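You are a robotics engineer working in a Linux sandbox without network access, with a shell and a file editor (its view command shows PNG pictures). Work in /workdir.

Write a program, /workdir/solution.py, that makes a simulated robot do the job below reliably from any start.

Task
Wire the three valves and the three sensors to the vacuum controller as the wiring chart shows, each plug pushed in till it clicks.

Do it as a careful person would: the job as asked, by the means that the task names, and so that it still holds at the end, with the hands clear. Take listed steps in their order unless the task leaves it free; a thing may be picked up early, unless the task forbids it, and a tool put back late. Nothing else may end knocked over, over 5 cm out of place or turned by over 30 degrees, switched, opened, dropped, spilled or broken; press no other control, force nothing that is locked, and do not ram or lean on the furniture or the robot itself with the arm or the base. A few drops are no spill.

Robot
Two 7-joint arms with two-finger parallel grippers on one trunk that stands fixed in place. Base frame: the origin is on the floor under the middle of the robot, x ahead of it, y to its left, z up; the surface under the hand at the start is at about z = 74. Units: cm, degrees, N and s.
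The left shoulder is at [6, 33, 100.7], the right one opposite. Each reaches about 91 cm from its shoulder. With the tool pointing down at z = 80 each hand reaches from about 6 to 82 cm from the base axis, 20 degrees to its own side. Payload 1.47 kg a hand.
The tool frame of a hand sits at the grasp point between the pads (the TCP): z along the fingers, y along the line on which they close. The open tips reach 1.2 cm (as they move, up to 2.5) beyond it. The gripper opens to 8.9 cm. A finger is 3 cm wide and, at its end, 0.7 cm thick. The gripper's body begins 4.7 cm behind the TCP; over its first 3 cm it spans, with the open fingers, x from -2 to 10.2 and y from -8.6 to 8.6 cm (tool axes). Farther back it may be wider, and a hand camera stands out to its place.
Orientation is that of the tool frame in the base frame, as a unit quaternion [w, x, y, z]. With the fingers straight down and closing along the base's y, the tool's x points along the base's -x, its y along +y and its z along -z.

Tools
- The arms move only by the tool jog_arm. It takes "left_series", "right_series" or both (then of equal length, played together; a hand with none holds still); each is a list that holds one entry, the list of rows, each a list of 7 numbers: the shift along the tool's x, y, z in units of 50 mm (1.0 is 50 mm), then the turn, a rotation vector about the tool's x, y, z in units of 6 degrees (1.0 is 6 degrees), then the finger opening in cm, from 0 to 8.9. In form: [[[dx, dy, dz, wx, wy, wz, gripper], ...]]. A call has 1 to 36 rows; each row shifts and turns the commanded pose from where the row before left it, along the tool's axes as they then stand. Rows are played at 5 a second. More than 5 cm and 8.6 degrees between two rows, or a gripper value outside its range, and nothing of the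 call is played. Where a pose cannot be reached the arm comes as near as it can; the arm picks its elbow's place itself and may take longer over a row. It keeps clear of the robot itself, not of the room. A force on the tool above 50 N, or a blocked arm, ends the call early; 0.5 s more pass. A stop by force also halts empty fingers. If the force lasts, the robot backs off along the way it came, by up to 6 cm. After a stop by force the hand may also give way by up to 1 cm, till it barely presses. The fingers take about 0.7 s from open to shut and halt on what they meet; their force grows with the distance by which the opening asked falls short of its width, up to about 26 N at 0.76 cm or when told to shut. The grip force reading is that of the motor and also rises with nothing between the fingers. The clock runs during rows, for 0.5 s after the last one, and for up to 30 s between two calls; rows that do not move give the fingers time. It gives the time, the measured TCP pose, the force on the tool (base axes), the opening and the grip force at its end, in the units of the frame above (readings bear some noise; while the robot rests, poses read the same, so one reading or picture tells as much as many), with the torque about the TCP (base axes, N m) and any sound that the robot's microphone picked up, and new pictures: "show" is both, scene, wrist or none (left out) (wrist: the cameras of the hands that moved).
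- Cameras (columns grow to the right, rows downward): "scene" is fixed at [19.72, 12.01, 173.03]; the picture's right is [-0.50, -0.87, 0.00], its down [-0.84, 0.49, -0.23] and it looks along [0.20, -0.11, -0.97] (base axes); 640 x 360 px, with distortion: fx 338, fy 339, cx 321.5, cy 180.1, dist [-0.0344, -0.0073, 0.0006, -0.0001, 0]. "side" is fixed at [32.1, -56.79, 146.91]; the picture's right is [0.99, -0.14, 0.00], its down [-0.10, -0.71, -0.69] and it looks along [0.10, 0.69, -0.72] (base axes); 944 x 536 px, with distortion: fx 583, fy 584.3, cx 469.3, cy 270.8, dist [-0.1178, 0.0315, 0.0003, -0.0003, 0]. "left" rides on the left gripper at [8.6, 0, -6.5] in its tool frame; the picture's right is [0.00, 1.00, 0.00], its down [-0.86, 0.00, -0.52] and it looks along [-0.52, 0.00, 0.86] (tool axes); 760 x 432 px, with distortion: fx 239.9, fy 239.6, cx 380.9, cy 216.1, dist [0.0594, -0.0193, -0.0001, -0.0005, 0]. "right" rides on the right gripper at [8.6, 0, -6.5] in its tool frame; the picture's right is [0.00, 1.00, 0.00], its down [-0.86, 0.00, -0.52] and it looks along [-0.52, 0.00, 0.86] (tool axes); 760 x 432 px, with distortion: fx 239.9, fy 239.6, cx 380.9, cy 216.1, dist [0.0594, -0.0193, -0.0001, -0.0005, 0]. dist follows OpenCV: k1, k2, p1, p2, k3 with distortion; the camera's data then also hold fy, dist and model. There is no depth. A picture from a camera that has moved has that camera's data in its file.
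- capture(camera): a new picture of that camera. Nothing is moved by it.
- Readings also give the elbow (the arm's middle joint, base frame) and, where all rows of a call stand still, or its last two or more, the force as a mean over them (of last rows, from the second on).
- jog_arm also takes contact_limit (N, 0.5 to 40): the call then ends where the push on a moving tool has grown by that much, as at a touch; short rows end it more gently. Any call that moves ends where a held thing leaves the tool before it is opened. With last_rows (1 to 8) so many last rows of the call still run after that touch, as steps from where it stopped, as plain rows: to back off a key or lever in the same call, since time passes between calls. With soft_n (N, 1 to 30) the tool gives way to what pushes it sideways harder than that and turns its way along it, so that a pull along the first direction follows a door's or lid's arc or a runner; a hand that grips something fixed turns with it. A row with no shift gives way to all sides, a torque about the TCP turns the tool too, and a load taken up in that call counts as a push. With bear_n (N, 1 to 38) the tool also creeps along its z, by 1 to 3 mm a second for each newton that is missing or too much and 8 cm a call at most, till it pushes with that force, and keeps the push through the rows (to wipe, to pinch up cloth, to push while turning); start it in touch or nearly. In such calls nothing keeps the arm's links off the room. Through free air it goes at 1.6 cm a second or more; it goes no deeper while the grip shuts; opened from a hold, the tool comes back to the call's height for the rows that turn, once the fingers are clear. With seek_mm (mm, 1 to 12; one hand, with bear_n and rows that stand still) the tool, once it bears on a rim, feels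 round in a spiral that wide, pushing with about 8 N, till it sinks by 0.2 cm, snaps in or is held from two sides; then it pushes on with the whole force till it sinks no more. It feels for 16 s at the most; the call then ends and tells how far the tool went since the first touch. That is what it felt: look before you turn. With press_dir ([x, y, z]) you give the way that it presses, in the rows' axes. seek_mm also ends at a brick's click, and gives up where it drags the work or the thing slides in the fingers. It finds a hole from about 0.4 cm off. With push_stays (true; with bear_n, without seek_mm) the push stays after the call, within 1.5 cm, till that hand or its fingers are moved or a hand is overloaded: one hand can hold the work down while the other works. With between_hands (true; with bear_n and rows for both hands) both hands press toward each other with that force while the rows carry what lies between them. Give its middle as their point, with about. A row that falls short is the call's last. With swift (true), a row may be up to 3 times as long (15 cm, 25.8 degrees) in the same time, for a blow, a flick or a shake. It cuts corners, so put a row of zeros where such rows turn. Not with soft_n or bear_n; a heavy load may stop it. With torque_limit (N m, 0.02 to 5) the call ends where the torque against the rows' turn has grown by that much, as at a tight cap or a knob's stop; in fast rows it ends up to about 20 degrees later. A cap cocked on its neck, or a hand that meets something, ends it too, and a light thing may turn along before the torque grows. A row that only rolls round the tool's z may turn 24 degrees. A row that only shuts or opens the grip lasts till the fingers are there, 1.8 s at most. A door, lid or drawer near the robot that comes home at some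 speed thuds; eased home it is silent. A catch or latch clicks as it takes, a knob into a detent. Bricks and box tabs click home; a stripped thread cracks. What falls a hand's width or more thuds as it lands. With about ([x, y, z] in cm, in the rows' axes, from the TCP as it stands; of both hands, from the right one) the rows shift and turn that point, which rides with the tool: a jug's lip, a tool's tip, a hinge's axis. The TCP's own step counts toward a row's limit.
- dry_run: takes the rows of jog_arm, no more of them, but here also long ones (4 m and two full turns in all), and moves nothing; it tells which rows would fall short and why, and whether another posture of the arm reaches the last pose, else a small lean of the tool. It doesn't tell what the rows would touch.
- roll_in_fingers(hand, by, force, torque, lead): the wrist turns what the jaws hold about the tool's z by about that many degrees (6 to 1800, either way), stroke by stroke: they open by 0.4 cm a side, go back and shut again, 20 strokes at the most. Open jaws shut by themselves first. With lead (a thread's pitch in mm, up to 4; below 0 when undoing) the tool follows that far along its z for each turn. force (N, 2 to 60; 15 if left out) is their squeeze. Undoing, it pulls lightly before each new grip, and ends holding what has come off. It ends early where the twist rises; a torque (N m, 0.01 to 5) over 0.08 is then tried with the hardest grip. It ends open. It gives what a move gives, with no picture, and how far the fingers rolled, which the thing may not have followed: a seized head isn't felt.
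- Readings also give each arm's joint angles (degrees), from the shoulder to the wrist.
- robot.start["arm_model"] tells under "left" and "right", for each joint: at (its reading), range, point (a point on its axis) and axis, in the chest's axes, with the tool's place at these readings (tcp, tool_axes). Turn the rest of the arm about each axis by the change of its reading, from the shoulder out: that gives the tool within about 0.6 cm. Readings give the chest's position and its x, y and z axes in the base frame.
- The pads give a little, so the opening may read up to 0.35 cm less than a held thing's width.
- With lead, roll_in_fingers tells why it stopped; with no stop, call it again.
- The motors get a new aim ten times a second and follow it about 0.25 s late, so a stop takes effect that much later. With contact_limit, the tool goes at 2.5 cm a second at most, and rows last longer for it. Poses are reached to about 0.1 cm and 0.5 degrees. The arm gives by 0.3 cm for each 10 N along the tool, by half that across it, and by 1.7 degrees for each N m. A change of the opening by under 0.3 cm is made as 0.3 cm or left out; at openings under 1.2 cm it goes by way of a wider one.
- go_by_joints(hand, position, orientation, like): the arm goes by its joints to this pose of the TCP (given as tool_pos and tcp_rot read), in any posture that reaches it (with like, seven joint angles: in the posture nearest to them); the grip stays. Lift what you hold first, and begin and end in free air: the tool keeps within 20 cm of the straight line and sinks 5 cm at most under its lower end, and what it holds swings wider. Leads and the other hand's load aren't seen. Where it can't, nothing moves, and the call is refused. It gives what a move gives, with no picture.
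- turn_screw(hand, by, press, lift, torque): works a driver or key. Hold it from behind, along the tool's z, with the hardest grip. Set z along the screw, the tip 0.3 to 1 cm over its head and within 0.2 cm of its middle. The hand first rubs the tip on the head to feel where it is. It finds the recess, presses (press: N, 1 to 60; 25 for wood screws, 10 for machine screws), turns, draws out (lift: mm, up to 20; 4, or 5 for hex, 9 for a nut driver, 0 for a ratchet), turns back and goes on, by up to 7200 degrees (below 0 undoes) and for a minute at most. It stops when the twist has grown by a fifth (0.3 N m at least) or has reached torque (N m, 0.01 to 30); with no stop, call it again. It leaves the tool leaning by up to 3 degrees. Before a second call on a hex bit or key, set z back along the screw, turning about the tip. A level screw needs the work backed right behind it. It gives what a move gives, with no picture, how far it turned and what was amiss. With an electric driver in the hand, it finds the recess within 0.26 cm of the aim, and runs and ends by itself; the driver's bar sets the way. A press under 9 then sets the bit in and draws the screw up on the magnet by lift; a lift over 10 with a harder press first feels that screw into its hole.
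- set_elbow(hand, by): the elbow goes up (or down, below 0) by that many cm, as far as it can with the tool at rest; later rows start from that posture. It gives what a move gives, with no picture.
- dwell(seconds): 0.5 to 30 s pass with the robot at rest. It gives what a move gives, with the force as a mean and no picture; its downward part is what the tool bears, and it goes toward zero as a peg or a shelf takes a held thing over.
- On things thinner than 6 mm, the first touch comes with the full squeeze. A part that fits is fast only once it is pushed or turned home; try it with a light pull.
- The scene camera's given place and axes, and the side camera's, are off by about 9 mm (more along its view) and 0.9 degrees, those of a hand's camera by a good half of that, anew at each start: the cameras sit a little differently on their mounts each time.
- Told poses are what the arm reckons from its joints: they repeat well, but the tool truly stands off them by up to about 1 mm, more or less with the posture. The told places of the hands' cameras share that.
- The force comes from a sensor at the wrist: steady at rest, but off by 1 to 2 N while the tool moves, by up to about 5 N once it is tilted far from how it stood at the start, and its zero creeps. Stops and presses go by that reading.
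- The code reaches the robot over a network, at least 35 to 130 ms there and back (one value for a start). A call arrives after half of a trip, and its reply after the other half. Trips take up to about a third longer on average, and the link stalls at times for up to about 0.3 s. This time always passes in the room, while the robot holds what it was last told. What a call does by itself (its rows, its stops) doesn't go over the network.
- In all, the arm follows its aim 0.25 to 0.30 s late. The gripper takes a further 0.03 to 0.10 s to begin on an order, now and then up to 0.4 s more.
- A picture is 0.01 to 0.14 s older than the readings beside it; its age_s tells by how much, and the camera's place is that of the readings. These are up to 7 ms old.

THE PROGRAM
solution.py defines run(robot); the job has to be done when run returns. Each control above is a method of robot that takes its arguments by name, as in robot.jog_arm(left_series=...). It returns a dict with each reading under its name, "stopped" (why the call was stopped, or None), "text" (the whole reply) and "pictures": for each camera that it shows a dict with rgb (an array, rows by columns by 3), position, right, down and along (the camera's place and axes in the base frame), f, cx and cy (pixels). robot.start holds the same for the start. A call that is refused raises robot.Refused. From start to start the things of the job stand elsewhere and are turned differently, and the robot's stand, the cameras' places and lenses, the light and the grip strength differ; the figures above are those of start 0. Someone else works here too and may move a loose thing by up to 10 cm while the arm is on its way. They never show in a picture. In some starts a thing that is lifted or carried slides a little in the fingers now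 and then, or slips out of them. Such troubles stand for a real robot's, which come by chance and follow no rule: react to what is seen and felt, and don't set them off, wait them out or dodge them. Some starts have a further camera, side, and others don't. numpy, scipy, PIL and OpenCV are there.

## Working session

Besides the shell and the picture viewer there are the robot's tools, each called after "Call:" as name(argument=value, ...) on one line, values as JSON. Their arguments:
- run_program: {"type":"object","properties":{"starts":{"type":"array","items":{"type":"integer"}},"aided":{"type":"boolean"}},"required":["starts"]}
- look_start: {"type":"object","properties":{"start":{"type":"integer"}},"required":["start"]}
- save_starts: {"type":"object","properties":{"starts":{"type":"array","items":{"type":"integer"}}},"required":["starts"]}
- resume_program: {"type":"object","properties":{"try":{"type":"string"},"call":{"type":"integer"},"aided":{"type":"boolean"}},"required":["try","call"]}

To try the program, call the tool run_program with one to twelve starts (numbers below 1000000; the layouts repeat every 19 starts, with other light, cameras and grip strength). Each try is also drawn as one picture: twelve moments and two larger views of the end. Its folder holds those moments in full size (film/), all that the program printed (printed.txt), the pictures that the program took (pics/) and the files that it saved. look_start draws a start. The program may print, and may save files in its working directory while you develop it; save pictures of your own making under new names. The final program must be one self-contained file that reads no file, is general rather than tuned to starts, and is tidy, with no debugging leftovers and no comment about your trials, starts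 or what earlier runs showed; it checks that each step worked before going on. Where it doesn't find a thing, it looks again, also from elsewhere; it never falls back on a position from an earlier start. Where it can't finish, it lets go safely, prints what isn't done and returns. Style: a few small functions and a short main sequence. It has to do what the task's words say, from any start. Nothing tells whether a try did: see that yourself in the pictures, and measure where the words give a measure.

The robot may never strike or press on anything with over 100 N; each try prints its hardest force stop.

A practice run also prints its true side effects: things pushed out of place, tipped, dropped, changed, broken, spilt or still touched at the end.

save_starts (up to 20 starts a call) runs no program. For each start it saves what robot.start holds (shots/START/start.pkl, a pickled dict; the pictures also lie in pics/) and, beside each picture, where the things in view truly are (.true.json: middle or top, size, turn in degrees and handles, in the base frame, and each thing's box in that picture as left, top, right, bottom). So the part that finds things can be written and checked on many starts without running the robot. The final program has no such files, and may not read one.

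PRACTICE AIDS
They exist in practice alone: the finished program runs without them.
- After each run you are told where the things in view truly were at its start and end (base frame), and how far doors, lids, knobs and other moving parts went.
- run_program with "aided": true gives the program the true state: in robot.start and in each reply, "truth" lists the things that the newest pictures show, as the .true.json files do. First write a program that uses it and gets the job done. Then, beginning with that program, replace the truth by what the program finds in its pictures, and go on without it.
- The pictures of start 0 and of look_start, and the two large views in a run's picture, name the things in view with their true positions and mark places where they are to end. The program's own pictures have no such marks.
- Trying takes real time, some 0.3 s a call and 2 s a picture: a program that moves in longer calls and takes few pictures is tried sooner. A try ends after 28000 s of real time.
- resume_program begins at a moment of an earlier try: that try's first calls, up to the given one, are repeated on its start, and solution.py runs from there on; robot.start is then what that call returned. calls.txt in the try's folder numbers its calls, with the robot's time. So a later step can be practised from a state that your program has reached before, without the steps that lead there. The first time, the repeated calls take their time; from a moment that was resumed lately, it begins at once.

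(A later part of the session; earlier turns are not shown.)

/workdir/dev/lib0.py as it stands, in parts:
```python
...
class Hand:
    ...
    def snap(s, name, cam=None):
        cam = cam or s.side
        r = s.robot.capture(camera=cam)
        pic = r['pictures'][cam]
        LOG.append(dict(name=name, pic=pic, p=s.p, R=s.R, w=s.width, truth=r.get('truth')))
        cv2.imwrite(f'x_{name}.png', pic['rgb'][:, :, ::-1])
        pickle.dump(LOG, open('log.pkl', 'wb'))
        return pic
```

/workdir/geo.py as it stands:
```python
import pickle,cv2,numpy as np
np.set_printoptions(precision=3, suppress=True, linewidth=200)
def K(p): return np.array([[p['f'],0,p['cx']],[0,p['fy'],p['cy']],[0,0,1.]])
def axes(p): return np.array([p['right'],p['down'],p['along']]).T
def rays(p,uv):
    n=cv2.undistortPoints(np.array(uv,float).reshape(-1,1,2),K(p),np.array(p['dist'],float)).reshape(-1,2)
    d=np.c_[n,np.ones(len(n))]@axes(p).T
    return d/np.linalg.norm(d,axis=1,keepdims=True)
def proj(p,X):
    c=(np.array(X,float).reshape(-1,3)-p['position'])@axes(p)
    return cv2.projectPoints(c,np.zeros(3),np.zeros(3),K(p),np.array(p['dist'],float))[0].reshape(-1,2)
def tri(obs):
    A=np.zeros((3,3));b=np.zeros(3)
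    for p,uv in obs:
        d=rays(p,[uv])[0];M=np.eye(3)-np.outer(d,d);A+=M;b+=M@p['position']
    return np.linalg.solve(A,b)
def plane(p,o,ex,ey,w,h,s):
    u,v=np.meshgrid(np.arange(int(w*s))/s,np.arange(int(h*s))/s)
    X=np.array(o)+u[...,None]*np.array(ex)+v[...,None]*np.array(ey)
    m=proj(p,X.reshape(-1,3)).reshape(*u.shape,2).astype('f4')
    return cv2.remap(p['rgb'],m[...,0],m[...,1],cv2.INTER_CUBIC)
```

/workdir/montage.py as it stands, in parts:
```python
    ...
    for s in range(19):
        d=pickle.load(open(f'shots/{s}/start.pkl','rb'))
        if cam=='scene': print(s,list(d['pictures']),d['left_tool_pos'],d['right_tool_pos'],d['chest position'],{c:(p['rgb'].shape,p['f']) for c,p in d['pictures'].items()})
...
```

View /workdir/v/z.png

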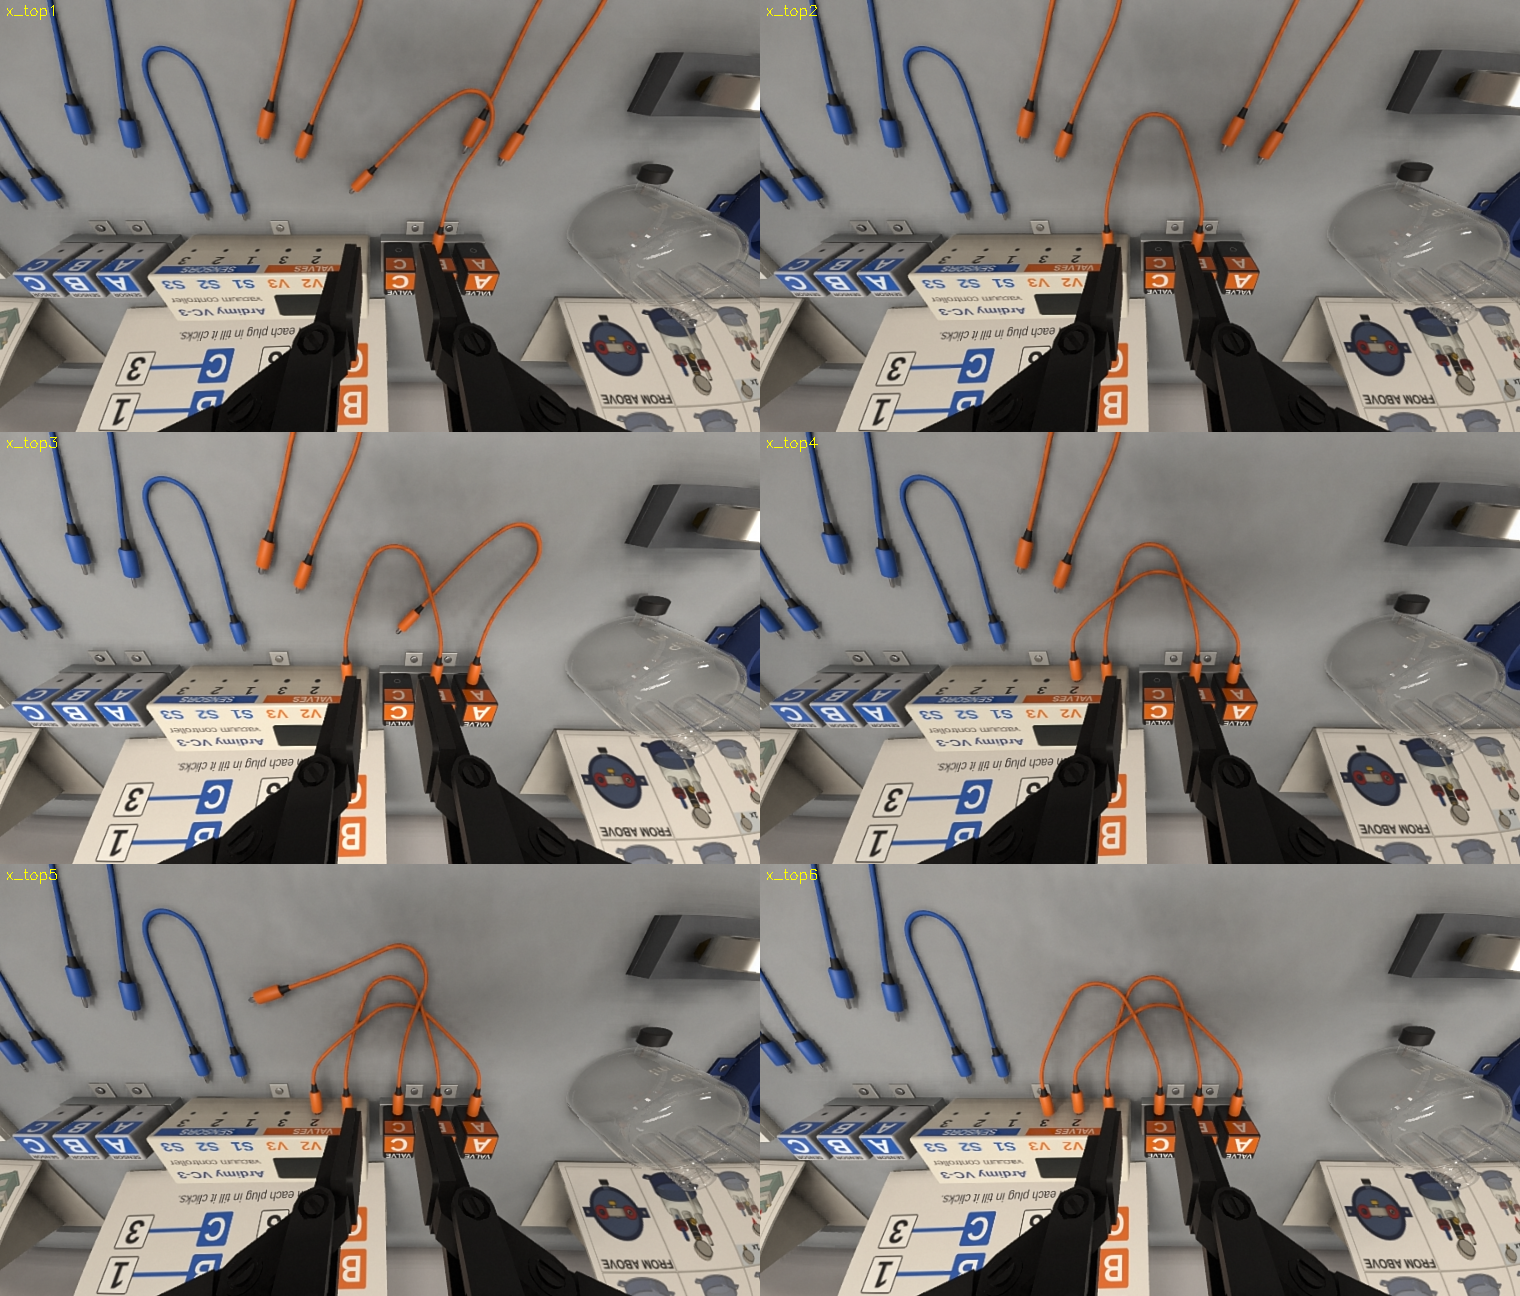

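```bash
cd /workdir; grep -n "stopped" runs/005_start0/printed.txt | cut -c1-220; cat > lay.py <<'E'
from geo import *
import json
ims=[]
for s in range(19):
    d=pickle.load(open(f'shots/{s}/start.pkl','rb'))
    T=json.load(open(f'shots/{s}/pics/000_scene.true.json'))['things']
    pl=[t for t in T if 'plug' in t['name']]
    c=np.array([t['centre'] for t in pl]); 
    print(s,'z',c[:,2].min(),c[:,2].max(),'x',c[:,0].min(),c[:,0].max(),'y',c[:,1].min(),c[:,1].max(),'yaw',[int(t['yaw']-90) for t in pl], 'tilt',set(t['tilt'] for t in pl))
    z=c[:,2].min()-.3
    a=plane(d['pictures']['left'],(62,48,z),(0,-1,0),(-1,0,0),42,44,7)
    b=plane(d['pictures']['right'],(62,6,z),(0,-1,0),(-1,0,0),42,44,7)
    im=np.hstack([a,b])[:,:,::-1].copy(); cv2.putText(im,str(s),(5,25),0,1,(0,255,255),2); ims.append(im)
cv2.imwrite('v/z.png',np.vstack([np.hstack(ims[i:i+3]) for i in range(1,19,3)]))
E
python3 lay.py
```

```text
31:left  t 32.5 want [51.68 26.92 87.51] got [51.74 27.14 80.5 ] F [-1.5  0.9  1.9] w 2.41 stopped in row 3 (left hand): the force on the tool passed its limit at 50 N (the readings are from after the stop); the commande
0 z 74.6 74.6 x 38.6 48.1 y -10.9 33.7 yaw [-26, -27, 6, 8, -19, -19, -1, -1, -17, -17] tilt {90}
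1 z 74.6 74.6 x 46.8 54.1 y -15.6 30.5 yaw [-3, -3, -37, -37, 3, 3, -18, -18, -11, -11] tilt {90}
2 z 74.6 74.6 x 40.1 47.7 y -19.0 23.1 yaw [7, 7, 15, 15, 8, 8, -5, -7, -30, -30] tilt {90}
3 z 74.6 74.6 x 47.2 52.6 y -16.0 27.5 yaw [1, 1, 22, 22, -28, -28, 13, 13, 2, 2] tilt {90}
4 z 74.6 74.7 x 32.1 40.2 y -26.6 20.3 yaw [21, 21, 16, 16, -32, -32, -7, -9, -166, -206] tilt {89, 90, 94}
5 z 74.6 74.6 x 40.1 44.4 y -19.8 23.5 yaw [8, 8, 12, 12, 0, 1, 14, 14, 11, 11] tilt {90}
6 z 74.6 74.7 x 38.2 48.9 y -11.7 36.9 yaw [32, 29, -2, -2, 24, 24, -28, -30, 6, 5] tilt {89, 90}
7 z 74.6 74.6 x 47.3 56.9 y -3.5 38.2 yaw [8, 8, 0, 0, -13, -13, 7, 7, -4, -4] tilt {90}
8 z 74.6 74.7 x 42.5 45.8 y -25.7 17.7 yaw [-11, -11, -20, -15, 25, 29, 21, 17, -20, -20] tilt {89, 90}
9 z 74.6 74.6 x 46.1 53.1 y -23.7 21.7 yaw [2, 2, 13, 13, -34, -34, -6, -6, -11, -11] tilt {90}
10 z 74.6 74.6 x 44.8 51.2 y -4.7 35.4 yaw [-30, -30, -14, -19, -5, -5, 7, 7, 12, 12] tilt {90}
11 z 74.6 74.7 x 32.4 42.2 y -15.8 24.5 yaw [32, 32, 19, 19, -10, -10, -148, -184, -6, -6] tilt {90, 94}
12 z 74.6 74.7 x 35.2 44.8 y -16.1 26.3 yaw [1, 1, -31, -30, -119, -166, 23, 21, -18, -14] tilt {89, 90}
13 z 74.6 74.6 x 39.7 48.3 y -10.0 32.1 yaw [-3, -4, 3, 3, 11, 11, -18, -18, 10, 10] tilt {90}
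14 z 74.6 74.6 x 48.0 56.6 y -21.0 27.9 yaw [15, 15, -18, -18, -3, -3, 5, 5, -28, -28] tilt {90}
15 z 74.6 74.6 x 46.8 57.8 y -23.7 10.4 yaw [5, 5, -19, -19, 7, 7, 5, 5, -7, -7] tilt {90}
16 z 74.6 74.8 x 31.6 37.7 y -20.5 24.2 yaw [-36, -36, -8, -6, 3, 3, 6, 6, -171, -209] tilt {89, 90, 95}
17 z 74.6 74.6 x 33.9 41.9 y -14.7 25.4 yaw [0, 0, -11, -11, 2, 2, -3, -3, -1, -1] tilt {90}
18 z 74.6 74.7 x 37.3 47.2 y -12.4 30.3 yaw [-5, -5, -8, -8, 25, 25, 2, 2, -4, -4] tilt {90}
```

View /workdir/v/z.png

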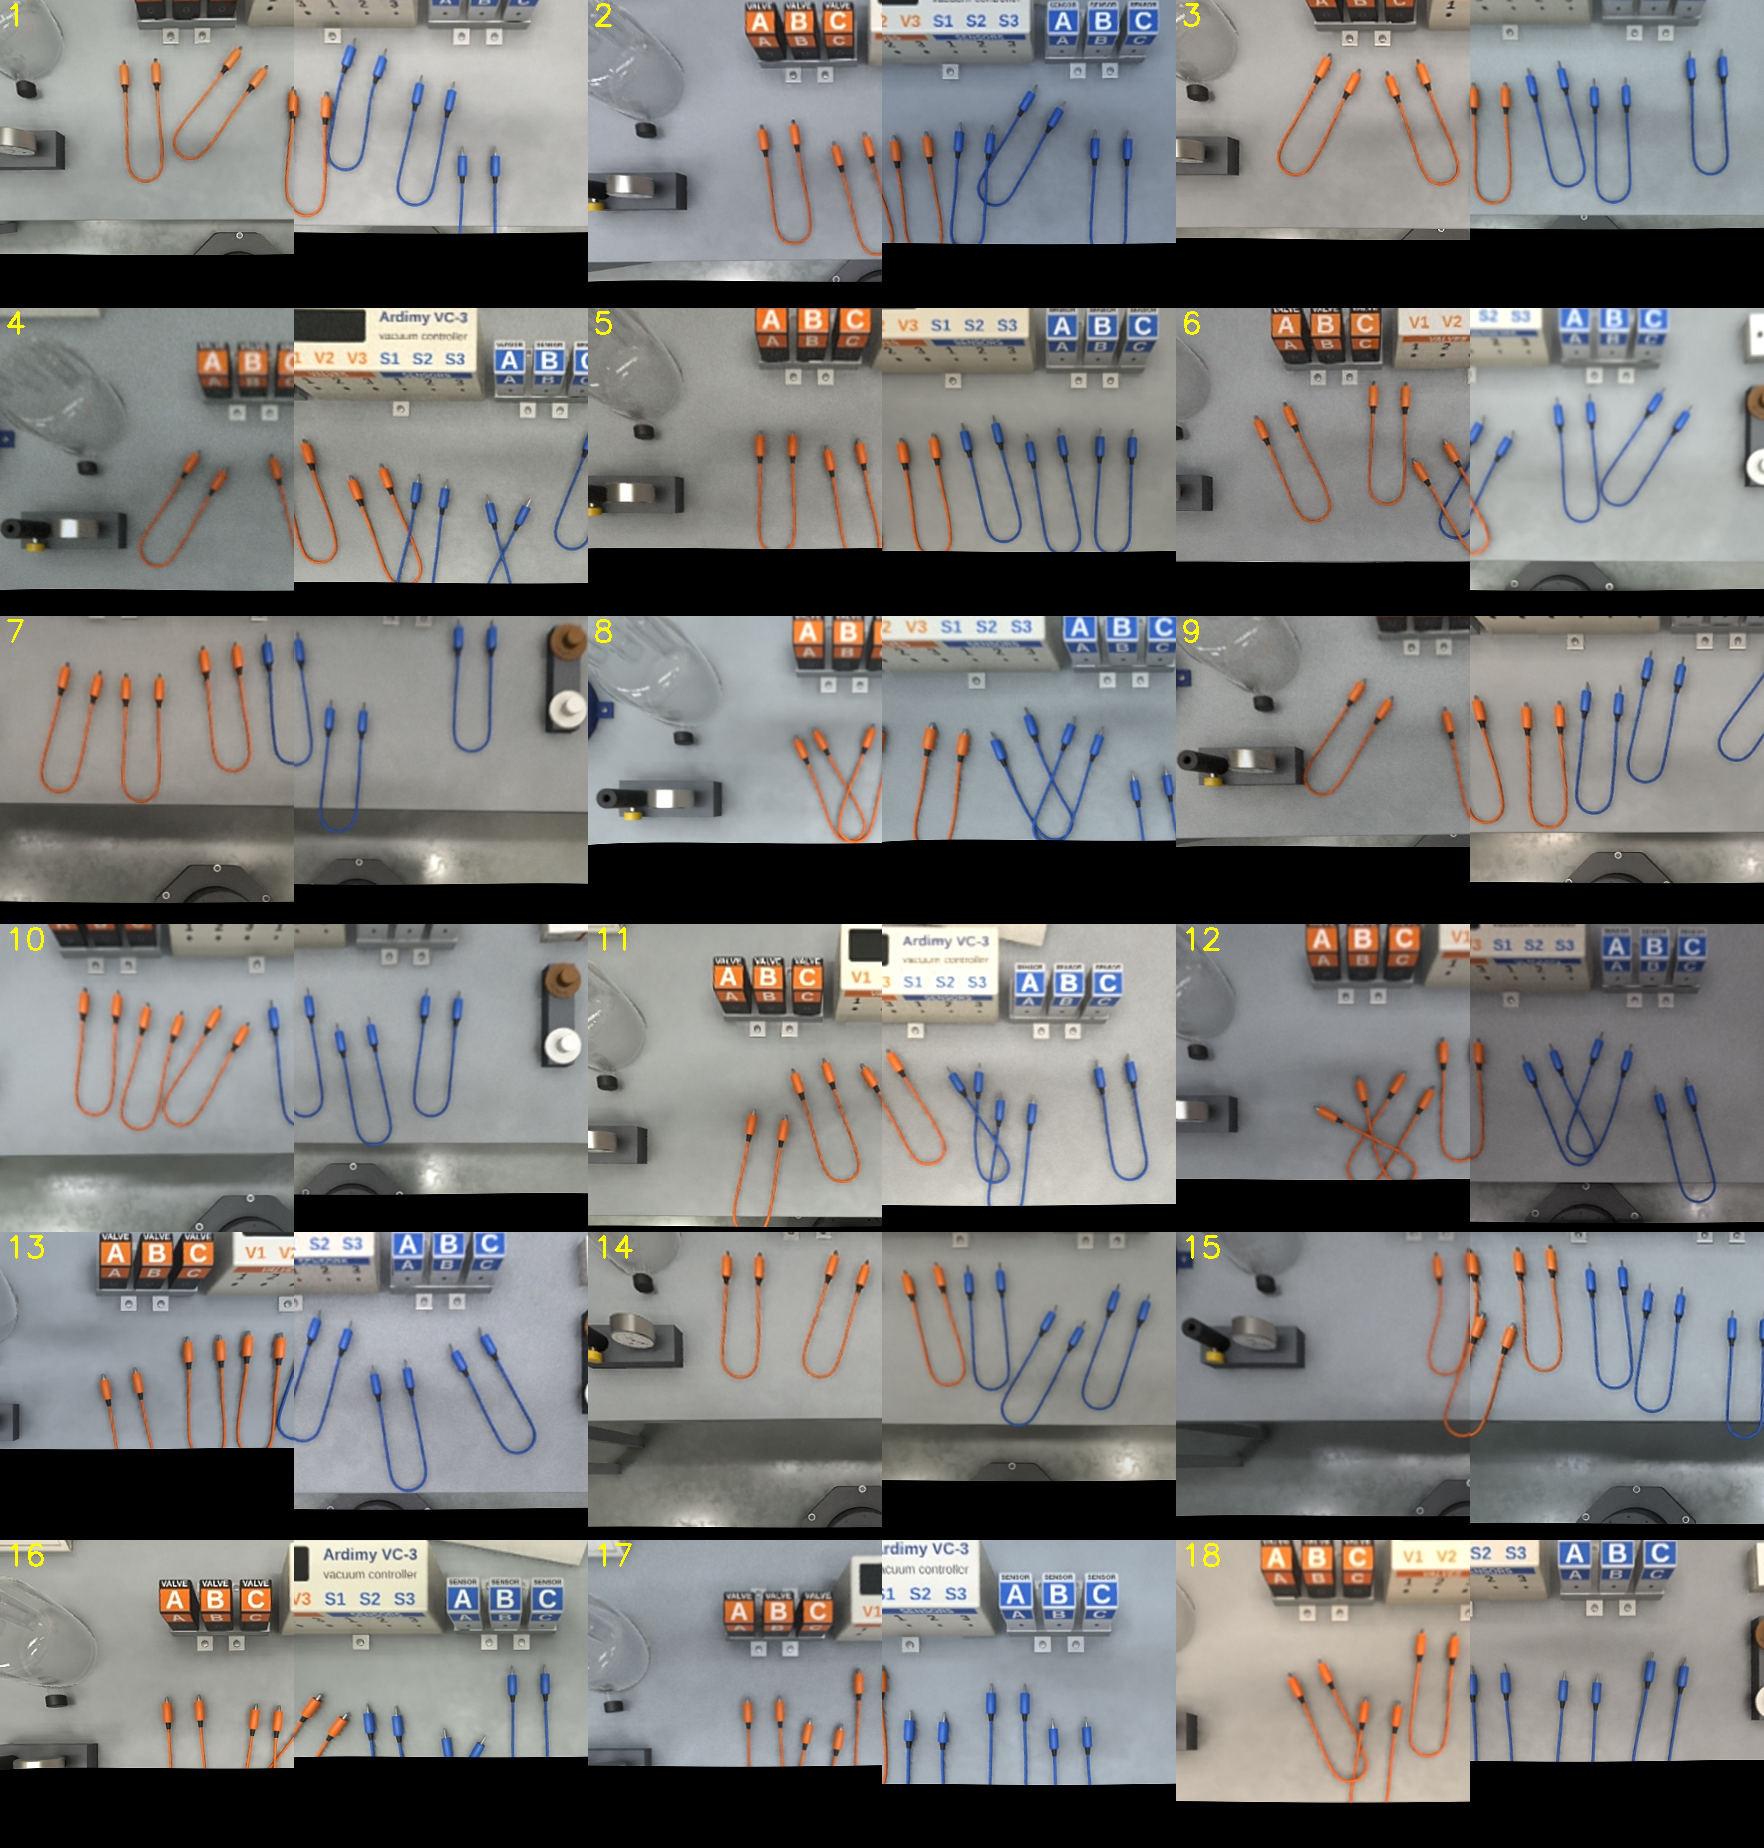

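```bash
cd /workdir
cat > dev/core1.py <<'E'
import cv2
import numpy as np
from scipy import ndimage as ndi
from scipy.optimize import least_squares, linear_sum_assignment
from scipy.spatial.transform import Rotation

X, Y, Z = np.eye(3)
BENCH_Z = 74.0
SOCKET_Y = np.array([25.3, 20.6, 15.9, 9.5, 5.7, 1.9, -1.9, -5.7, -9.5, -15.9, -20.6, -25.3])
SOCKET_Z = 3.55
OPEN = 8.9


def turned(yaw):
    return Rotation.from_euler("z", yaw, degrees=True).as_matrix()


def down(yaw=0.0, pitch=0.0):
    return Rotation.from_euler("ZY", [yaw, pitch], degrees=True).as_matrix() @ np.diag([-1.0, 1.0, -1.0])


class View:
    def __init__(self, picture, mount=np.zeros(6)):
        self.picture = picture
        told = np.array([picture["right"], picture["down"], picture["along"]], float).T
        self.axes = told @ Rotation.from_rotvec(mount[3:], degrees=True).as_matrix()
        self.place = np.array(picture["position"], float) + told @ mount[:3]

    def project(self, points):
        p = self.picture
        c = (np.asarray(points, float) - self.place) @ self.axes
        x, y = np.moveaxis(c[..., :2] / np.maximum(c[..., 2:], 1e-3), -1, 0)
        k1, k2, p1, p2, k3 = p["dist"]
        r = np.minimum(x * x + y * y, 4.0)
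        k = 1 + r * (k1 + r * (k2 + r * k3))
        u = x * k + 2 * p1 * x * y + p2 * (r + 2 * x * x)
        v = y * k + 2 * p2 * x * y + p1 * (r + 2 * y * y)
        return np.stack([p["f"] * u + p["cx"], p["fy"] * v + p["cy"]], -1)

    def sample(self, image, points):
        uv = np.clip(self.project(points), -1e4, 1e4).astype(np.float32)
        return cv2.remap(image, uv[..., 0], uv[..., 1], cv2.INTER_LINEAR)

    def balanced(self):
        rgb = self.picture["rgb"].astype(np.float32)
        return rgb / np.median(rgb[::4, ::4].reshape(-1, 3), 0)

    def tint(self):
        rgb = self.balanced()
        return (rgb[..., 0] - rgb[..., 2]) / (rgb[..., 0] + rgb[..., 2] + 0.2)


def sheet(origin, right, below, width, height, scale):
    u = np.arange(-round(width * scale / 2), round(width * scale / 2) + 1) / scale
    v = np.arange(-round(height * scale / 2), round(height * scale / 2) + 1) / scale
    return origin + u[None, :, None] * right + v[:, None, None] * below


class Arm:
    def __init__(self, robot, side):
        self.robot, self.side = robot, side
        self.mount = np.zeros(6)
        self.read(robot.start)
        self.aim, self.aim_rot, self.grip = self.pos, self.rot, OPEN

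    def read(self, reply):
        self.pos = np.array(reply[self.side + "_tool_pos"], float)
        self.rot = Rotation.from_quat(np.roll(reply[self.side + "_tcp_rot"], -1)).as_matrix()
        self.force = np.array(reply[self.side + "_force"], float)
        self.width = reply[self.side + "_gripper_width"]
        self.reply = reply

    def move(self, pos=None, rot=None, grip=None, step=3.0, rest=0, **options):
        pos = self.aim if pos is None else np.array(pos, float)
        rot = self.aim_rot if rot is None else rot
        self.grip = self.grip if grip is None else grip
        shift, turn = pos - self.aim, Rotation.from_matrix(self.aim_rot.T @ rot).as_rotvec(degrees=True)
        n = int(min(36 - rest, np.ceil(max(np.linalg.norm(shift) / step, np.linalg.norm(turn) / 7, 1))))
        rows = []
        for i in range(n):
            axes = self.aim_rot @ Rotation.from_rotvec(turn * i / n, degrees=True).as_matrix()
            rows.append([*(shift @ axes / n / 5).tolist(), *(turn / n / 6).tolist(), self.grip])
        rows += [[0.0] * 6 + [self.grip]] * rest
        self.read(self.robot.jog_arm(**{self.side + "_series": [rows]}, **options))
        self.aim, self.aim_rot = (self.pos, self.rot) if self.reply["stopped"] else (pos, rot)
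        return not self.reply["stopped"]

    def look(self):
        return View(self.robot.capture(camera=self.side)["pictures"][self.side], self.mount)


def label_pattern(scale):
    y, z = sheet(np.array([0, 1.8]), np.array([-1, 0]), np.array([0, -1]), 56, 3.6, scale).transpose(2, 0, 1)
    bars = (abs(y) > 0.45) & (abs(y) < 11.3) & (z > 2.7)
    tags = (abs(abs(y)[..., None] - SOCKET_Y[:3]).min(-1) < 1.65) & (z > 1.45)
    return ((bars | tags) * np.sign(y)).astype(np.float32)


def spot_rig(view):
    """Rough place and yaw of the socket row, from the pattern of its coloured labels."""
    tint, pattern, best = view.tint(), label_pattern(4), (0.0, None, None)
    for yaw in range(-12, 13, 3):
        for x in np.arange(35, 80, 0.4):
            points = sheet(np.array([x, 0, BENCH_Z + SOCKET_Z + 1.8]), -turned(yaw) @ Y, -Z, 110, 4.6, 4)
            match = cv2.matchTemplate(view.sample(tint, points), pattern, cv2.TM_CCORR_NORMED)
            _, score, _, (u, v) = cv2.minMaxLoc(match)
            if score > best[0]:
                best = score, points[v + len(pattern) // 2, u + pattern.shape[1] // 2] - 1.8 * Z, yaw
    return best
E
cat > dev/e4.py <<'E'
import pickle
def run(robot):
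    np.set_printoptions(precision=2, suppress=True)
    L, H = Arm(robot, 'left'), Arm(robot, 'right')
    log = {}
    def snap(a, name):
        v = a.look(); log[a.side + '_' + name] = dict(pic=v.picture, pos=a.pos, rot=a.rot, aim=a.aim, width=a.width)
        if np.linalg.norm(a.pos - a.aim) > 0.3: print(a.side, name, 'short', a.aim, a.pos, a.reply['stopped'])
        return v
    L.move([30, 42, 102], down()); H.move([30, -38, 102], down())
    for a, s in ((L, 1), (H, -1)):
        a.move([33, 4 + 6 * s, 100], down(0, -25), OPEN)
        sc, c, yaw = spot_rig(snap(a, 'look')); print(a.side, round(sc, 2), c, yaw)
        log[a.side + '_rough'] = (sc, c, yaw)
        a.move(c + [-15, 13 * s, 19], down()); snap(a, 'surveyA')
        a.move(c + [-9, 13 * s, 18], down(0, 15)); snap(a, 'surveyB')
        a.move(c + [-9, 5 * s, 9], down(0, -25)); snap(a, 'far0')
        a.move(c + [-9, 17 * s, 9], down()); snap(a, 'far1')
        for i, y in enumerate((20.6, 13, 5.7)):
            a.move(c + [-4.2, y * s, 3], down()); snap(a, f'near{i}')
        a.move(c + [-5, 6 * s, 10], down())
        a.move(c + [-2, 6 * s, 17], down(0, -50)); snap(a, 'chart')
        a.move([30, 40 * s, 102], down())
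    pickle.dump(log, open('log.pkl', 'wb'))
E
cat dev/core1.py dev/e4.py > solution.py; python3 -c "
import sys,pickle,time; sys.path.insert(0,'dev')
from core1 import *
np.set_printoptions(precision=1, suppress=True)
for s in range(19):
    d=pickle.load(open(f'shots/{s}/start.pkl','rb')); t=time.time()
    print(s,*[(round(r[0],2),r[1],r[2]) for r in (spot_rig(View(d['pictures'][c])) for c in ('left','right'))],round(time.time()-t,1))
"
```

```text
0 (0.82, array([52.6,  6.2, 77. ]), 0) (0.81, array([52.6,  5.8, 77.5]), 0) 3.3
1 (0.77, array([58.6,  1. , 77.3]), 0) (0.83, array([58.2,  0.5, 77.3]), 0) 3.1
2 (0.77, array([53., -4., 77.]), 0) (0.83, array([53. , -3.5, 77.5]), 0) 3.1
3 (0.85, array([57.4,  0.2, 78. ]), 0) (0.79, array([59. ,  0.5, 77. ]), 0) 3.1
4 (0.8, array([48.2, -8.8, 77.3]), 0) (0.8, array([49., -9., 77.]), 0) 3.1
5 (0.82, array([53. , -4. , 77.8]), 0) (0.8, array([53. , -3.8, 77. ]), 0) 3.1
6 (0.77, array([53.8,  5. , 77. ]), 0) (0.77, array([53.8,  6.5, 77.3]), 0) 3.0
7 (0.83, array([63., 11., 78.]), 0) (0.79, array([63. , 10.5, 78. ]), 0) 3.0
8 (0.8, array([53.4, -9. , 77. ]), 0) (0.8, array([53.8, -7.8, 78. ]), 0) 3.1
9 (0.78, array([59.4, -8.5, 77. ]), 0) (0.83, array([59.4, -9. , 77.8]), 0) 3.2
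10 (0.85, array([57.4, 11.5, 77.5]), 0) (0.84, array([59. , 10.8, 77. ]), 0) 3.1
11 (0.83, array([48.2,  0.8, 77.3]), 0) (0.8, array([48.2,  1.5, 77. ]), 0) 3.1
12 (0.79, array([53. ,  0.8, 77.5]), 0) (0.75, array([52.6,  0.8, 77. ]), 0) 3.1
13 (0.78, array([53. ,  6.8, 77.3]), 0) (0.8, array([53. ,  6. , 77.8]), 0) 3.1
14 (0.84, array([63.8, -3.8, 77.3]), 0) (0.79, array([62.6, -5. , 77. ]), 0) 3.2
15 (0.83, array([63.4, -8.8, 77. ]), 0) (0.84, array([63.4, -9.2, 77. ]), 0) 3.1
16 (0.75, array([48.6, -4. , 77. ]), 0) (0.77, array([48.6, -3.5, 77.5]), 0) 3.2
17 (0.74, array([47.8,  0.8, 77. ]), 0) (0.78, array([48.2,  1.5, 77.8]), 0) 3.2
18 (0.77, array([52.6,  6.5, 77.8]), 0) (0.77, array([53.4,  6.8, 77.8]), 0) 3.2
```

Call:
run_program(starts=[4,6,7,8,11,12,15,16], aided=true)

```text
start 4: the program ran to its end; ended at 52 s after 42 calls; force stops 0; side effects: none; picture: runs/006_start4/film.png
truly, at the start (base frame, cm): orange lead middle [27.5, -8.3, 74.3]; orange plug middle [35.2, -2.9, 74.6], turned 111.0 degrees; orange plug middle [36.9, -7.2, 74.6], turned 111.0 degrees; orange lead middle [30.7, 3.6, 74.3]; orange plug middle [39.0, 8.3, 74.6], turned 106.0 degrees; orange plug middle [40.2, 3.9, 74.6], turned 106.0 degrees; orange lead middle [30.7, 23.2, 74.3]; orange plug middle [39.7, 20.3, 74.6], turned 58.0 degrees; orange plug middle [37.3, 16.4, 74.6], turned 58.0 degrees; blue lead middle [25.5, -11.9, 74.5]; blue plug middle [35.2, -11.5, 74.7], turned 83.0 degrees; blue plug middle [34.5, -15.4, 74.6], turned 81.0 degrees; blue lead middle [23.4, -23.5, 74.4]; blue plug middle [32.4, -22.1, 74.6], turned -76.0 degrees; blue plug middle [32.1, -26.6, 74.7], turned -116.0 degrees; blue lead middle [33.1, -35.0, 74.3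]
truly, at the end (base frame, cm): orange lead middle [27.5, -8.3, 74.3]; orange plug middle [35.2, -2.9, 74.6], turned 111.0 degrees; orange plug middle [36.9, -7.2, 74.6], turned 111.0 degrees; orange lead middle [30.7, 3.6, 74.3]; orange plug middle [39.0, 8.3, 74.6], turned 106.0 degrees; orange plug middle [40.2, 3.9, 74.6], turned 106.0 degrees; orange lead middle [30.7, 23.2, 74.3]; orange plug middle [39.7, 20.3, 74.6], turned 58.0 degrees; orange plug middle [37.3, 16.4, 74.6], turned 58.0 degrees; blue lead middle [25.5, -11.9, 74.5]; blue plug middle [35.2, -11.5, 74.7], turned 83.0 degrees; blue plug middle [34.5, -15.4, 74.6], turned 81.0 degrees; blue lead middle [23.4, -23.5, 74.4]; blue plug middle [32.4, -22.1, 74.6], turned -76.0 degrees; blue plug middle [32.1, -26.6, 74.7], turned -116.0 degrees; blue lead middle [33.1, -35.0, 74.3]
left 0.85 [48.2  -8.75 77.3 ] 0
right 0.86 [48.6  -9.25 77.55] 0

start 6: the program ran to its end; ended at 51 s after 42 calls; force stops 0; side effects: none; picture: runs/006_start6/film.png
truly, at the start (base frame, cm): orange lead middle [31.7, 7.1, 74.6]; orange plug middle [38.2, 14.0, 74.7], turned 122.0 degrees; orange plug middle [40.9, 9.6, 74.7], turned 119.0 degrees; orange lead middle [39.7, 18.8, 74.3]; orange plug middle [48.9, 20.8, 74.6], turned 88.0 degrees; orange plug middle [48.8, 16.2, 74.6], turned 88.0 degrees; orange lead middle [36.8, 31.1, 74.3]; orange plug middle [44.3, 36.9, 74.6], turned 114.0 degrees; orange plug middle [46.2, 32.7, 74.6], turned 114.0 degrees; blue lead middle [34.3, 7.0, 74.3]; blue plug middle [43.7, 4.6, 74.6], turned 62.0 degrees; blue plug middle [41.7, 0.5, 74.6], turned 60.0 degrees; blue lead middle [37.0, -10.3, 74.3]; blue plug middle [46.2, -7.1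, 74.6], turned 96.0 degrees; blue plug middle [46.7, -11.7, 74.6], turned 95.0 degrees; blue lead middle [38.9, -17.8, 74.3]
truly, at the end (base frame, cm): orange lead middle [31.7, 7.1, 74.6]; orange plug middle [38.2, 14.0, 74.7], turned 122.0 degrees; orange plug middle [40.9, 9.6, 74.7], turned 119.0 degrees; orange lead middle [39.7, 18.8, 74.3]; orange plug middle [48.9, 20.8, 74.6], turned 88.0 degrees; orange plug middle [48.8, 16.2, 74.6], turned 88.0 degrees; orange lead middle [36.8, 31.1, 74.3]; orange plug middle [44.3, 36.9, 74.6], turned 114.0 degrees; orange plug middle [46.2, 32.7, 74.6], turned 114.0 degrees; blue lead middle [34.3, 7.0, 74.3]; blue plug middle [43.7, 4.6, 74.6], turned 62.0 degrees; blue plug middle [41.7, 0.5, 74.6], turned 60.0 degrees; blue lead middle [37.0, -10.3, 74.3]; blue plug middle [46.2, -7.1, 74.6], turned 96.0 degrees; blue plug middle [46.7, -11.7, 74.6], turned 95.0 degrees; blue lead middle [38.9, -17.8, 74.3]
left 0.84 [53.8   5.25 77.3 ] 0
right 0.82 [54.2  6.5 77.3] 0

start 7: the program ran to its end; ended at 55 s after 42 calls; force stops 0; side effects: none; picture: runs/006_start7/film.png
truly, at the start (base frame, cm): orange lead middle [46.0, 15.1, 74.3]; orange plug middle [54.7, 18.7, 74.6], turned 98.0 degrees; orange plug middle [55.4, 14.2, 74.6], turned 98.0 degrees; orange lead middle [41.6, 27.4, 74.3]; orange plug middle [50.8, 29.6, 74.6], turned 90.0 degrees; orange plug middle [50.8, 25.0, 74.6], turned 90.0 degrees; orange lead middle [42.7, 38.1, 74.3]; orange plug middle [52.2, 38.2, 74.6], turned 77.0 degrees; orange plug middle [51.2, 33.7, 74.6], turned 77.0 degrees; blue lead middle [47.2, 6.5, 74.3]; blue plug middle [56.3, 10.0, 74.6], turned 97.0 degrees; blue plug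 middle [56.9, 5.4, 74.6], turned 97.0 degrees; blue lead middle [38.0, -0.5, 74.3]; blue plug middle [47.6, 1.1, 74.6], turned 86.0 degrees; blue plug middle [47.3, -3.5, 74.6], turned 86.0 degrees; blue lead middle [49.6, -18.8, 74.3]
truly, at the end (base frame, cm): orange lead middle [46.0, 15.1, 74.3]; orange plug middle [54.7, 18.7, 74.6], turned 98.0 degrees; orange plug middle [55.4, 14.2, 74.6], turned 98.0 degrees; orange lead middle [41.6, 27.4, 74.3]; orange plug middle [50.8, 29.6, 74.6], turned 90.0 degrees; orange plug middle [50.8, 25.0, 74.6], turned 90.0 degrees; orange lead middle [42.7, 38.1, 74.3]; orange plug middle [52.2, 38.2, 74.6], turned 77.0 degrees; orange plug middle [51.2, 33.7, 74.6], turned 77.0 degrees; blue lead middle [47.2, 6.5, 74.3]; blue plug middle [56.3, 10.0, 74.6], turned 97.0 degrees; blue plug middle [56.9, 5.4, 74.6], turned 97.0 degrees; blue lead middle [38.0, -0.5, 74.3]; blue plug middle [47.6, 1.1, 74.6], turned 86.0 degrees; blue plug middle [47.3, -3.5, 74.6], turned 86.0 degrees; blue lead middle [49.6, -18.8, 74.3]
left 0.83 [63.   11.25 78.05] 0
right 0.83 [62.6 10.5 77.8] 0

start 8: the program ran to its end; ended at 51 s after 42 calls; force stops 0; side effects: none; picture: runs/006_start8/film.png
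truly, at the start (base frame, cm): orange lead middle [34.4, -3.2, 74.3]; orange plug middle [43.9, -2.7, 74.6], turned 79.0 degrees; orange plug middle [43.0, -7.2, 74.6], turned 79.0 degrees; orange lead middle [35.0, 8.8, 74.5]; orange plug middle [44.1, 7.9, 74.6], turned 70.0 degrees; orange plug middle [43.5, 4.4, 74.6], turned 75.0 degrees; orange lead middle [34.8, 12.3, 74.3]; orange plug middle [42.5, 17.7, 74.6], turned 115.0 degrees; orange plug middle [43.7, 14.9, 74.6], turned 119.0 degrees; blue lead middle [35.5, -18.0, 74.3]; blue plug middle [42.5, -12.1, 74.6], turned 111.0 degrees; blue plug middle [45.8, -16.6, 74.6], turned 107.0 degrees; blue lead middle [35.0, -20.5, 74.6]; blue plug middle [44.6, -21.8, 74.7], turned 70.0 degrees; blue plug middle [43.1, -25.7, 74.6], turned 70.0 degrees; blue lead middle [27.8, -34.7, 74.3]
truly, at the end (base frame, cm): orange lead middle [34.4, -3.2, 74.3]; orange plug middle [43.9, -2.7, 74.6], turned 79.0 degrees; orange plug middle [43.0, -7.2, 74.6], turned 79.0 degrees; orange lead middle [35.0, 8.8, 74.5]; orange plug middle [44.1, 7.9, 74.6], turned 70.0 degrees; orange plug middle [43.5, 4.4, 74.6], turned 75.0 degrees; orange lead middle [34.8, 12.3, 74.3]; orange plug middle [42.5, 17.7, 74.6], turned 115.0 degrees; orange plug middle [43.7, 14.9, 74.6], turned 119.0 degrees; blue lead middle [35.5, -18.0, 74.3]; blue plug middle [42.5, -12.1, 74.6], turned 111.0 degrees; blue plug middle [45.8, -16.6, 74.6], turned 107.0 degrees; blue lead middle [35.0, -20.5, 74.6]; blue plug middle [44.6, -21.8, 74.7], turned 70.0 degrees; blue plug middle [43.1, -25.7, 74.6], turned 70.0 degrees; blue lead middle [27.8, -34.7, 74.3]
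left 0.86 [53.8  -9.25 77.05] 0
right 0.85 [53.8  -8.   78.05] 0

start 11: the program ran to its end; ended at 49 s after 42 calls; force stops 0; side effects: none; picture: runs/006_start11/film.png
truly, at the start (base frame, cm): orange lead middle [33.2, 1.1, 74.3]; orange plug middle [40.0, 7.8, 74.6], turned 122.0 degrees; orange plug middle [42.2, 3.7, 74.6], turned 122.0 degrees; orange lead middle [31.1, 12.8, 74.3]; orange plug middle [39.1, 18.0, 74.6], turned 109.0 degrees; orange plug middle [40.6, 13.7, 74.6], turned 109.0 degrees; orange lead middle [23.8, 23.9, 74.3]; orange plug middle [33.3, 24.5, 74.6], turned 80.0 degrees; orange plug middle [32.4, 20.0, 74.6], turned 80.0 degrees; blue lead middle [30.9, -9.1, 74.8]; blue plug middle [39.6, -5.0, 74.6], turned -58.0 degrees; blue plug middle [39.7, -8.2, 74.7], turned -94.0 degrees; blue lead middle [26.0, -12.5, 74.3]; blue plug middle [35.7, -11.2, 74.6], turned 84.0 degrees; blue plug middle [35.1, -15.8, 74.6], turned 84.0 degrees; blue lead middle [31.5, -29.6, 74.3]
truly, at the end (base frame, cm): orange lead middle [33.2, 1.1, 74.3]; orange plug middle [40.0, 7.8, 74.6], turned 122.0 degrees; orange plug middle [42.2, 3.7, 74.6], turned 122.0 degrees; orange lead middle [31.1, 12.8, 74.3]; orange plug middle [39.1, 18.0, 74.6], turned 109.0 degrees; orange plug middle [40.6, 13.7, 74.6], turned 109.0 degrees; orange lead middle [23.8, 23.9, 74.3]; orange plug middle [33.3, 24.5, 74.6], turned 80.0 degrees; orange plug middle [32.4, 20.0, 74.6], turned 80.0 degrees; blue lead middle [30.9, -9.1, 74.8]; blue plug middle [39.6, -5.0, 74.6], turned -58.0 degrees; blue plug middle [39.7, -8.2, 74.7], turned -94.0 degrees; blue lead middle [26.0, -12.5, 74.3]; blue plug middle [35.7, -11.2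, 74.6], turned 84.0 degrees; blue plug middle [35.1, -15.8, 74.6], turned 84.0 degrees; blue lead middle [31.5, -29.6, 74.3]
left 0.87 [48.2   1.   77.55] 0
right 0.85 [48.6   1.5  77.05] 0

start 12: the program ran to its end; ended at 48 s after 42 calls; force stops 0; side effects: none; picture: runs/006_start12/film.png
truly, at the start (base frame, cm): orange lead middle [34.6, 7.6, 74.3]; orange plug middle [43.8, 10.1, 74.6], turned 91.0 degrees; orange plug middle [43.8, 5.5, 74.6], turned 91.0 degrees; orange lead middle [30.4, 19.3, 74.3]; orange plug middle [39.4, 16.6, 74.6], turned 59.0 degrees; orange plug middle [37.2, 12.5, 74.6], turned 60.0 degrees; orange lead middle [30.2, 18.6, 74.9]; orange plug middle [35.2, 26.3, 74.6], turned -29.0 degrees; orange plug middle [38.5, 21.5, 74.6], turned -76.0 degrees; blue lead middle [33.6, -7.6, 74.5]; blue plug middle [41.4, -1.9, 74.7], turned 113.0 degrees; blue plug middle [43.1, -5.8, 74.7], turned 111.0 degrees; blue lead middle [35.0, -11.1, 74.3]; blue plug middle [44.8, -11.7, 74.6], turned 72.0 degrees; blue plug middle [43.1, -16.1, 74.6], turned 76.0 degrees; blue lead middle [28.4, -25.7, 74.3]
truly, at the end (base frame, cm): orange lead middle [34.6, 7.6, 74.3]; orange plug middle [43.8, 10.1, 74.6], turned 91.0 degrees; orange plug middle [43.8, 5.5, 74.6], turned 91.0 degrees; orange lead middle [30.4, 19.3, 74.3]; orange plug middle [39.4, 16.6, 74.6], turned 59.0 degrees; orange plug middle [37.2, 12.5, 74.6], turned 60.0 degrees; orange lead middle [30.2, 18.6, 74.9]; orange plug middle [35.2, 26.3, 74.6], turned -29.0 degrees; orange plug middle [38.5, 21.5, 74.6], turned -76.0 degrees; blue lead middle [33.6, -7.6, 74.5]; blue plug middle [41.4, -1.9, 74.7], turned 113.0 degrees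; blue plug middle [43.1, -5.8, 74.7], turned 111.0 degrees; blue lead middle [35.0, -11.1, 74.3]; blue plug middle [44.8, -11.7, 74.6], turned 72.0 degrees; blue plug middle [43.1, -16.1, 74.6], turned 76.0 degrees; blue lead middle [28.4, -25.7, 74.3]
left 0.84 [53.   1.  77.3] 0
right 0.76 [52.6  -0.25 77.05] 0

start 15: the program ran to its end; ended at 54 s after 42 calls; force stops 0; side effects: none; picture: runs/006_start15/film.png
truly, at the start (base frame, cm): orange lead middle [48.4, -3.8, 74.3]; orange plug middle [57.4, -0.7, 74.6], turned 95.0 degrees; orange plug middle [57.8, -5.3, 74.6], turned 95.0 degrees; orange lead middle [38.8, 5.8, 74.3]; orange plug middle [48.2, 5.0, 74.6], turned 71.0 degrees; orange plug middle [46.8, 0.7, 74.6], turned 71.0 degrees; orange lead middle [47.7, 8.5, 74.3]; orange plug middle [56.5, 10.4, 74.6], turned 97.0 degrees; orange plug middle [57.1, 5.8, 74.6], turned 97.0 degrees; blue lead middle [46.0, -14.0, 74.3]; blue plug middle [55.2, -10.9, 74.6], turned 95.0 degrees; blue plug middle [55.6, -15.5, 74.6], turned 95.0 degrees; blue lead middle [42.6, -20.2, 74.3]; blue plug middle [52.3, -19.1, 74.6], turned 83.0 degrees; blue plug middle [51.7, -23.7, 74.6], turned 83.0 degrees; blue lead middle [38.9, -33.1, 74.3]
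truly, at the end (base frame, cm): orange lead middle [48.4, -3.8, 74.3]; orange plug middle [57.4, -0.7, 74.6], turned 95.0 degrees; orange plug middle [57.8, -5.3, 74.6], turned 95.0 degrees; orange lead middle [38.8, 5.8, 74.3]; orange plug middle [48.2, 5.0, 74.6], turned 71.0 degrees; orange plug middle [46.8, 0.7, 74.6], turned 71.0 degrees; orange lead middle [47.7, 8.5, 74.3]; orange plug middle [56.5, 10.4, 74.6], turned 97.0 degrees; orange plug middle [57.1, 5.8, 74.6], turned 97.0 degrees; blue lead middle [46.0, -14.0, 74.3]; blue plug middle [55.2, -10.9, 74.6], turned 95.0 degrees; blue plug middle [55.6, -15.5, 74.6], turned 95.0 degrees; blue lead middle [42.6, -20.2, 74.3]; blue plug middle [52.3, -19.1, 74.6], turned 83.0 degrees; blue plug middle [51.7, -23.7, 74.6], turned 83.0 degrees; blue lead middle [38.9, -33.1, 74.3]
left 0.85 [63.8  -8.75 77.05] 0
right 0.89 [63.4  -9.25 77.05] 0

start 16: the program ran to its end; ended at 51 s after 42 calls; force stops 0; side effects: none; picture: runs/006_start16/film.png
truly, at the start (base frame, cm): orange lead middle [29.0, 6.3, 74.3]; orange plug middle [37.7, 2.7, 74.6], turned 54.0 degrees; orange plug middle [35.1, -0.9, 74.6], turned 54.0 degrees; orange lead middle [26.7, 11.0, 74.5]; orange plug middle [36.0, 11.8, 74.6], turned 82.0 degrees; orange plug middle [35.7, 8.4, 74.7], turned 84.0 degrees; orange lead middle [27.9, 21.4, 74.3]; orange plug middle [37.0, 24.2, 74.6], turned 93.0 degrees; orange plug middle [37.3, 19.6, 74.6], turned 93.0 degrees; blue lead middle [26.2, -8.0, 74.3]; blue plug middle [35.8, -5.4, 74.6], turned 96.0 degrees; blue plug middle [35.4, -9.3, 74.6], turned 96.0 degrees; blue lead middle [23.2, -17.0, 74.4]; blue plug middle [32.3, -16.3, 74.6],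 turned -81.0 degrees; blue plug middle [31.6, -20.5, 74.8], turned -119.0 degrees; blue lead middle [31.8, -28.0, 74.3]
truly, at the end (base frame, cm): orange lead middle [29.0, 6.3, 74.3]; orange plug middle [37.7, 2.7, 74.6], turned 54.0 degrees; orange plug middle [35.1, -0.9, 74.6], turned 54.0 degrees; orange lead middle [26.7, 11.0, 74.5]; orange plug middle [36.0, 11.8, 74.6], turned 82.0 degrees; orange plug middle [35.7, 8.4, 74.7], turned 84.0 degrees; orange lead middle [27.9, 21.4, 74.3]; orange plug middle [37.0, 24.2, 74.6], turned 93.0 degrees; orange plug middle [37.3, 19.6, 74.6], turned 93.0 degrees; blue lead middle [26.2, -8.0, 74.3]; blue plug middle [35.8, -5.4, 74.6], turned 96.0 degrees; blue plug middle [35.4, -9.3, 74.6], turned 96.0 degrees; blue lead middle [23.2, -17.0, 74.4]; blue plug middle [32.3, -16.3, 74.6], turned -81.0 degrees; blue plug middle [31.6, -20.5, 74.8], turned -119.0 degrees; blue lead middle [31.8, -28.0, 74.3]
left 0.86 [49.   -3.75 77.05] 0
right 0.86 [48.6  -3.75 77.55] 0
```

```bash
cd /workdir; ls runs; cat runs/*/printed.txt | grep short
```

```text
002_start0
003_start0
004_start0
005_start0
006_start11
006_start12
006_start15
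006_start16
006_start4
006_start6
006_start7
006_start8
```

```bash
cd /workdir; python3 -c "
import pickle,cv2,numpy as np
L=pickle.load(open('runs/006_start12/log.pkl','rb'))
ims=[L['left_'+k]['pic']['rgb'][:,:,::-1] for k in ('surveyA','surveyB','chart','near0')]
top=np.vstack([np.hstack(ims[:2]),np.hstack(ims[2:])])
row=[]
for s,h in ((4,'left'),(6,'right'),(7,'left'),(12,'right')):
  L=pickle.load(open(f'runs/006_start{s}/log.pkl','rb'))
  m=np.max([v['pic']['rgb'] for k,v in L.items() if k.startswith(h) and 'rough' not in k],0)
  m=(255*(m/255)**.6).astype('u1')
  row.append(cv2.resize(np.hstack([m[250:310,228:291],m[250:310,460:523]])[:,:,::-1],(380,180),interpolation=cv2.INTER_CUBIC))
cv2.imwrite('v/z.png',np.vstack([top,np.hstack(row)]))
"
```

```text
(no output)
```

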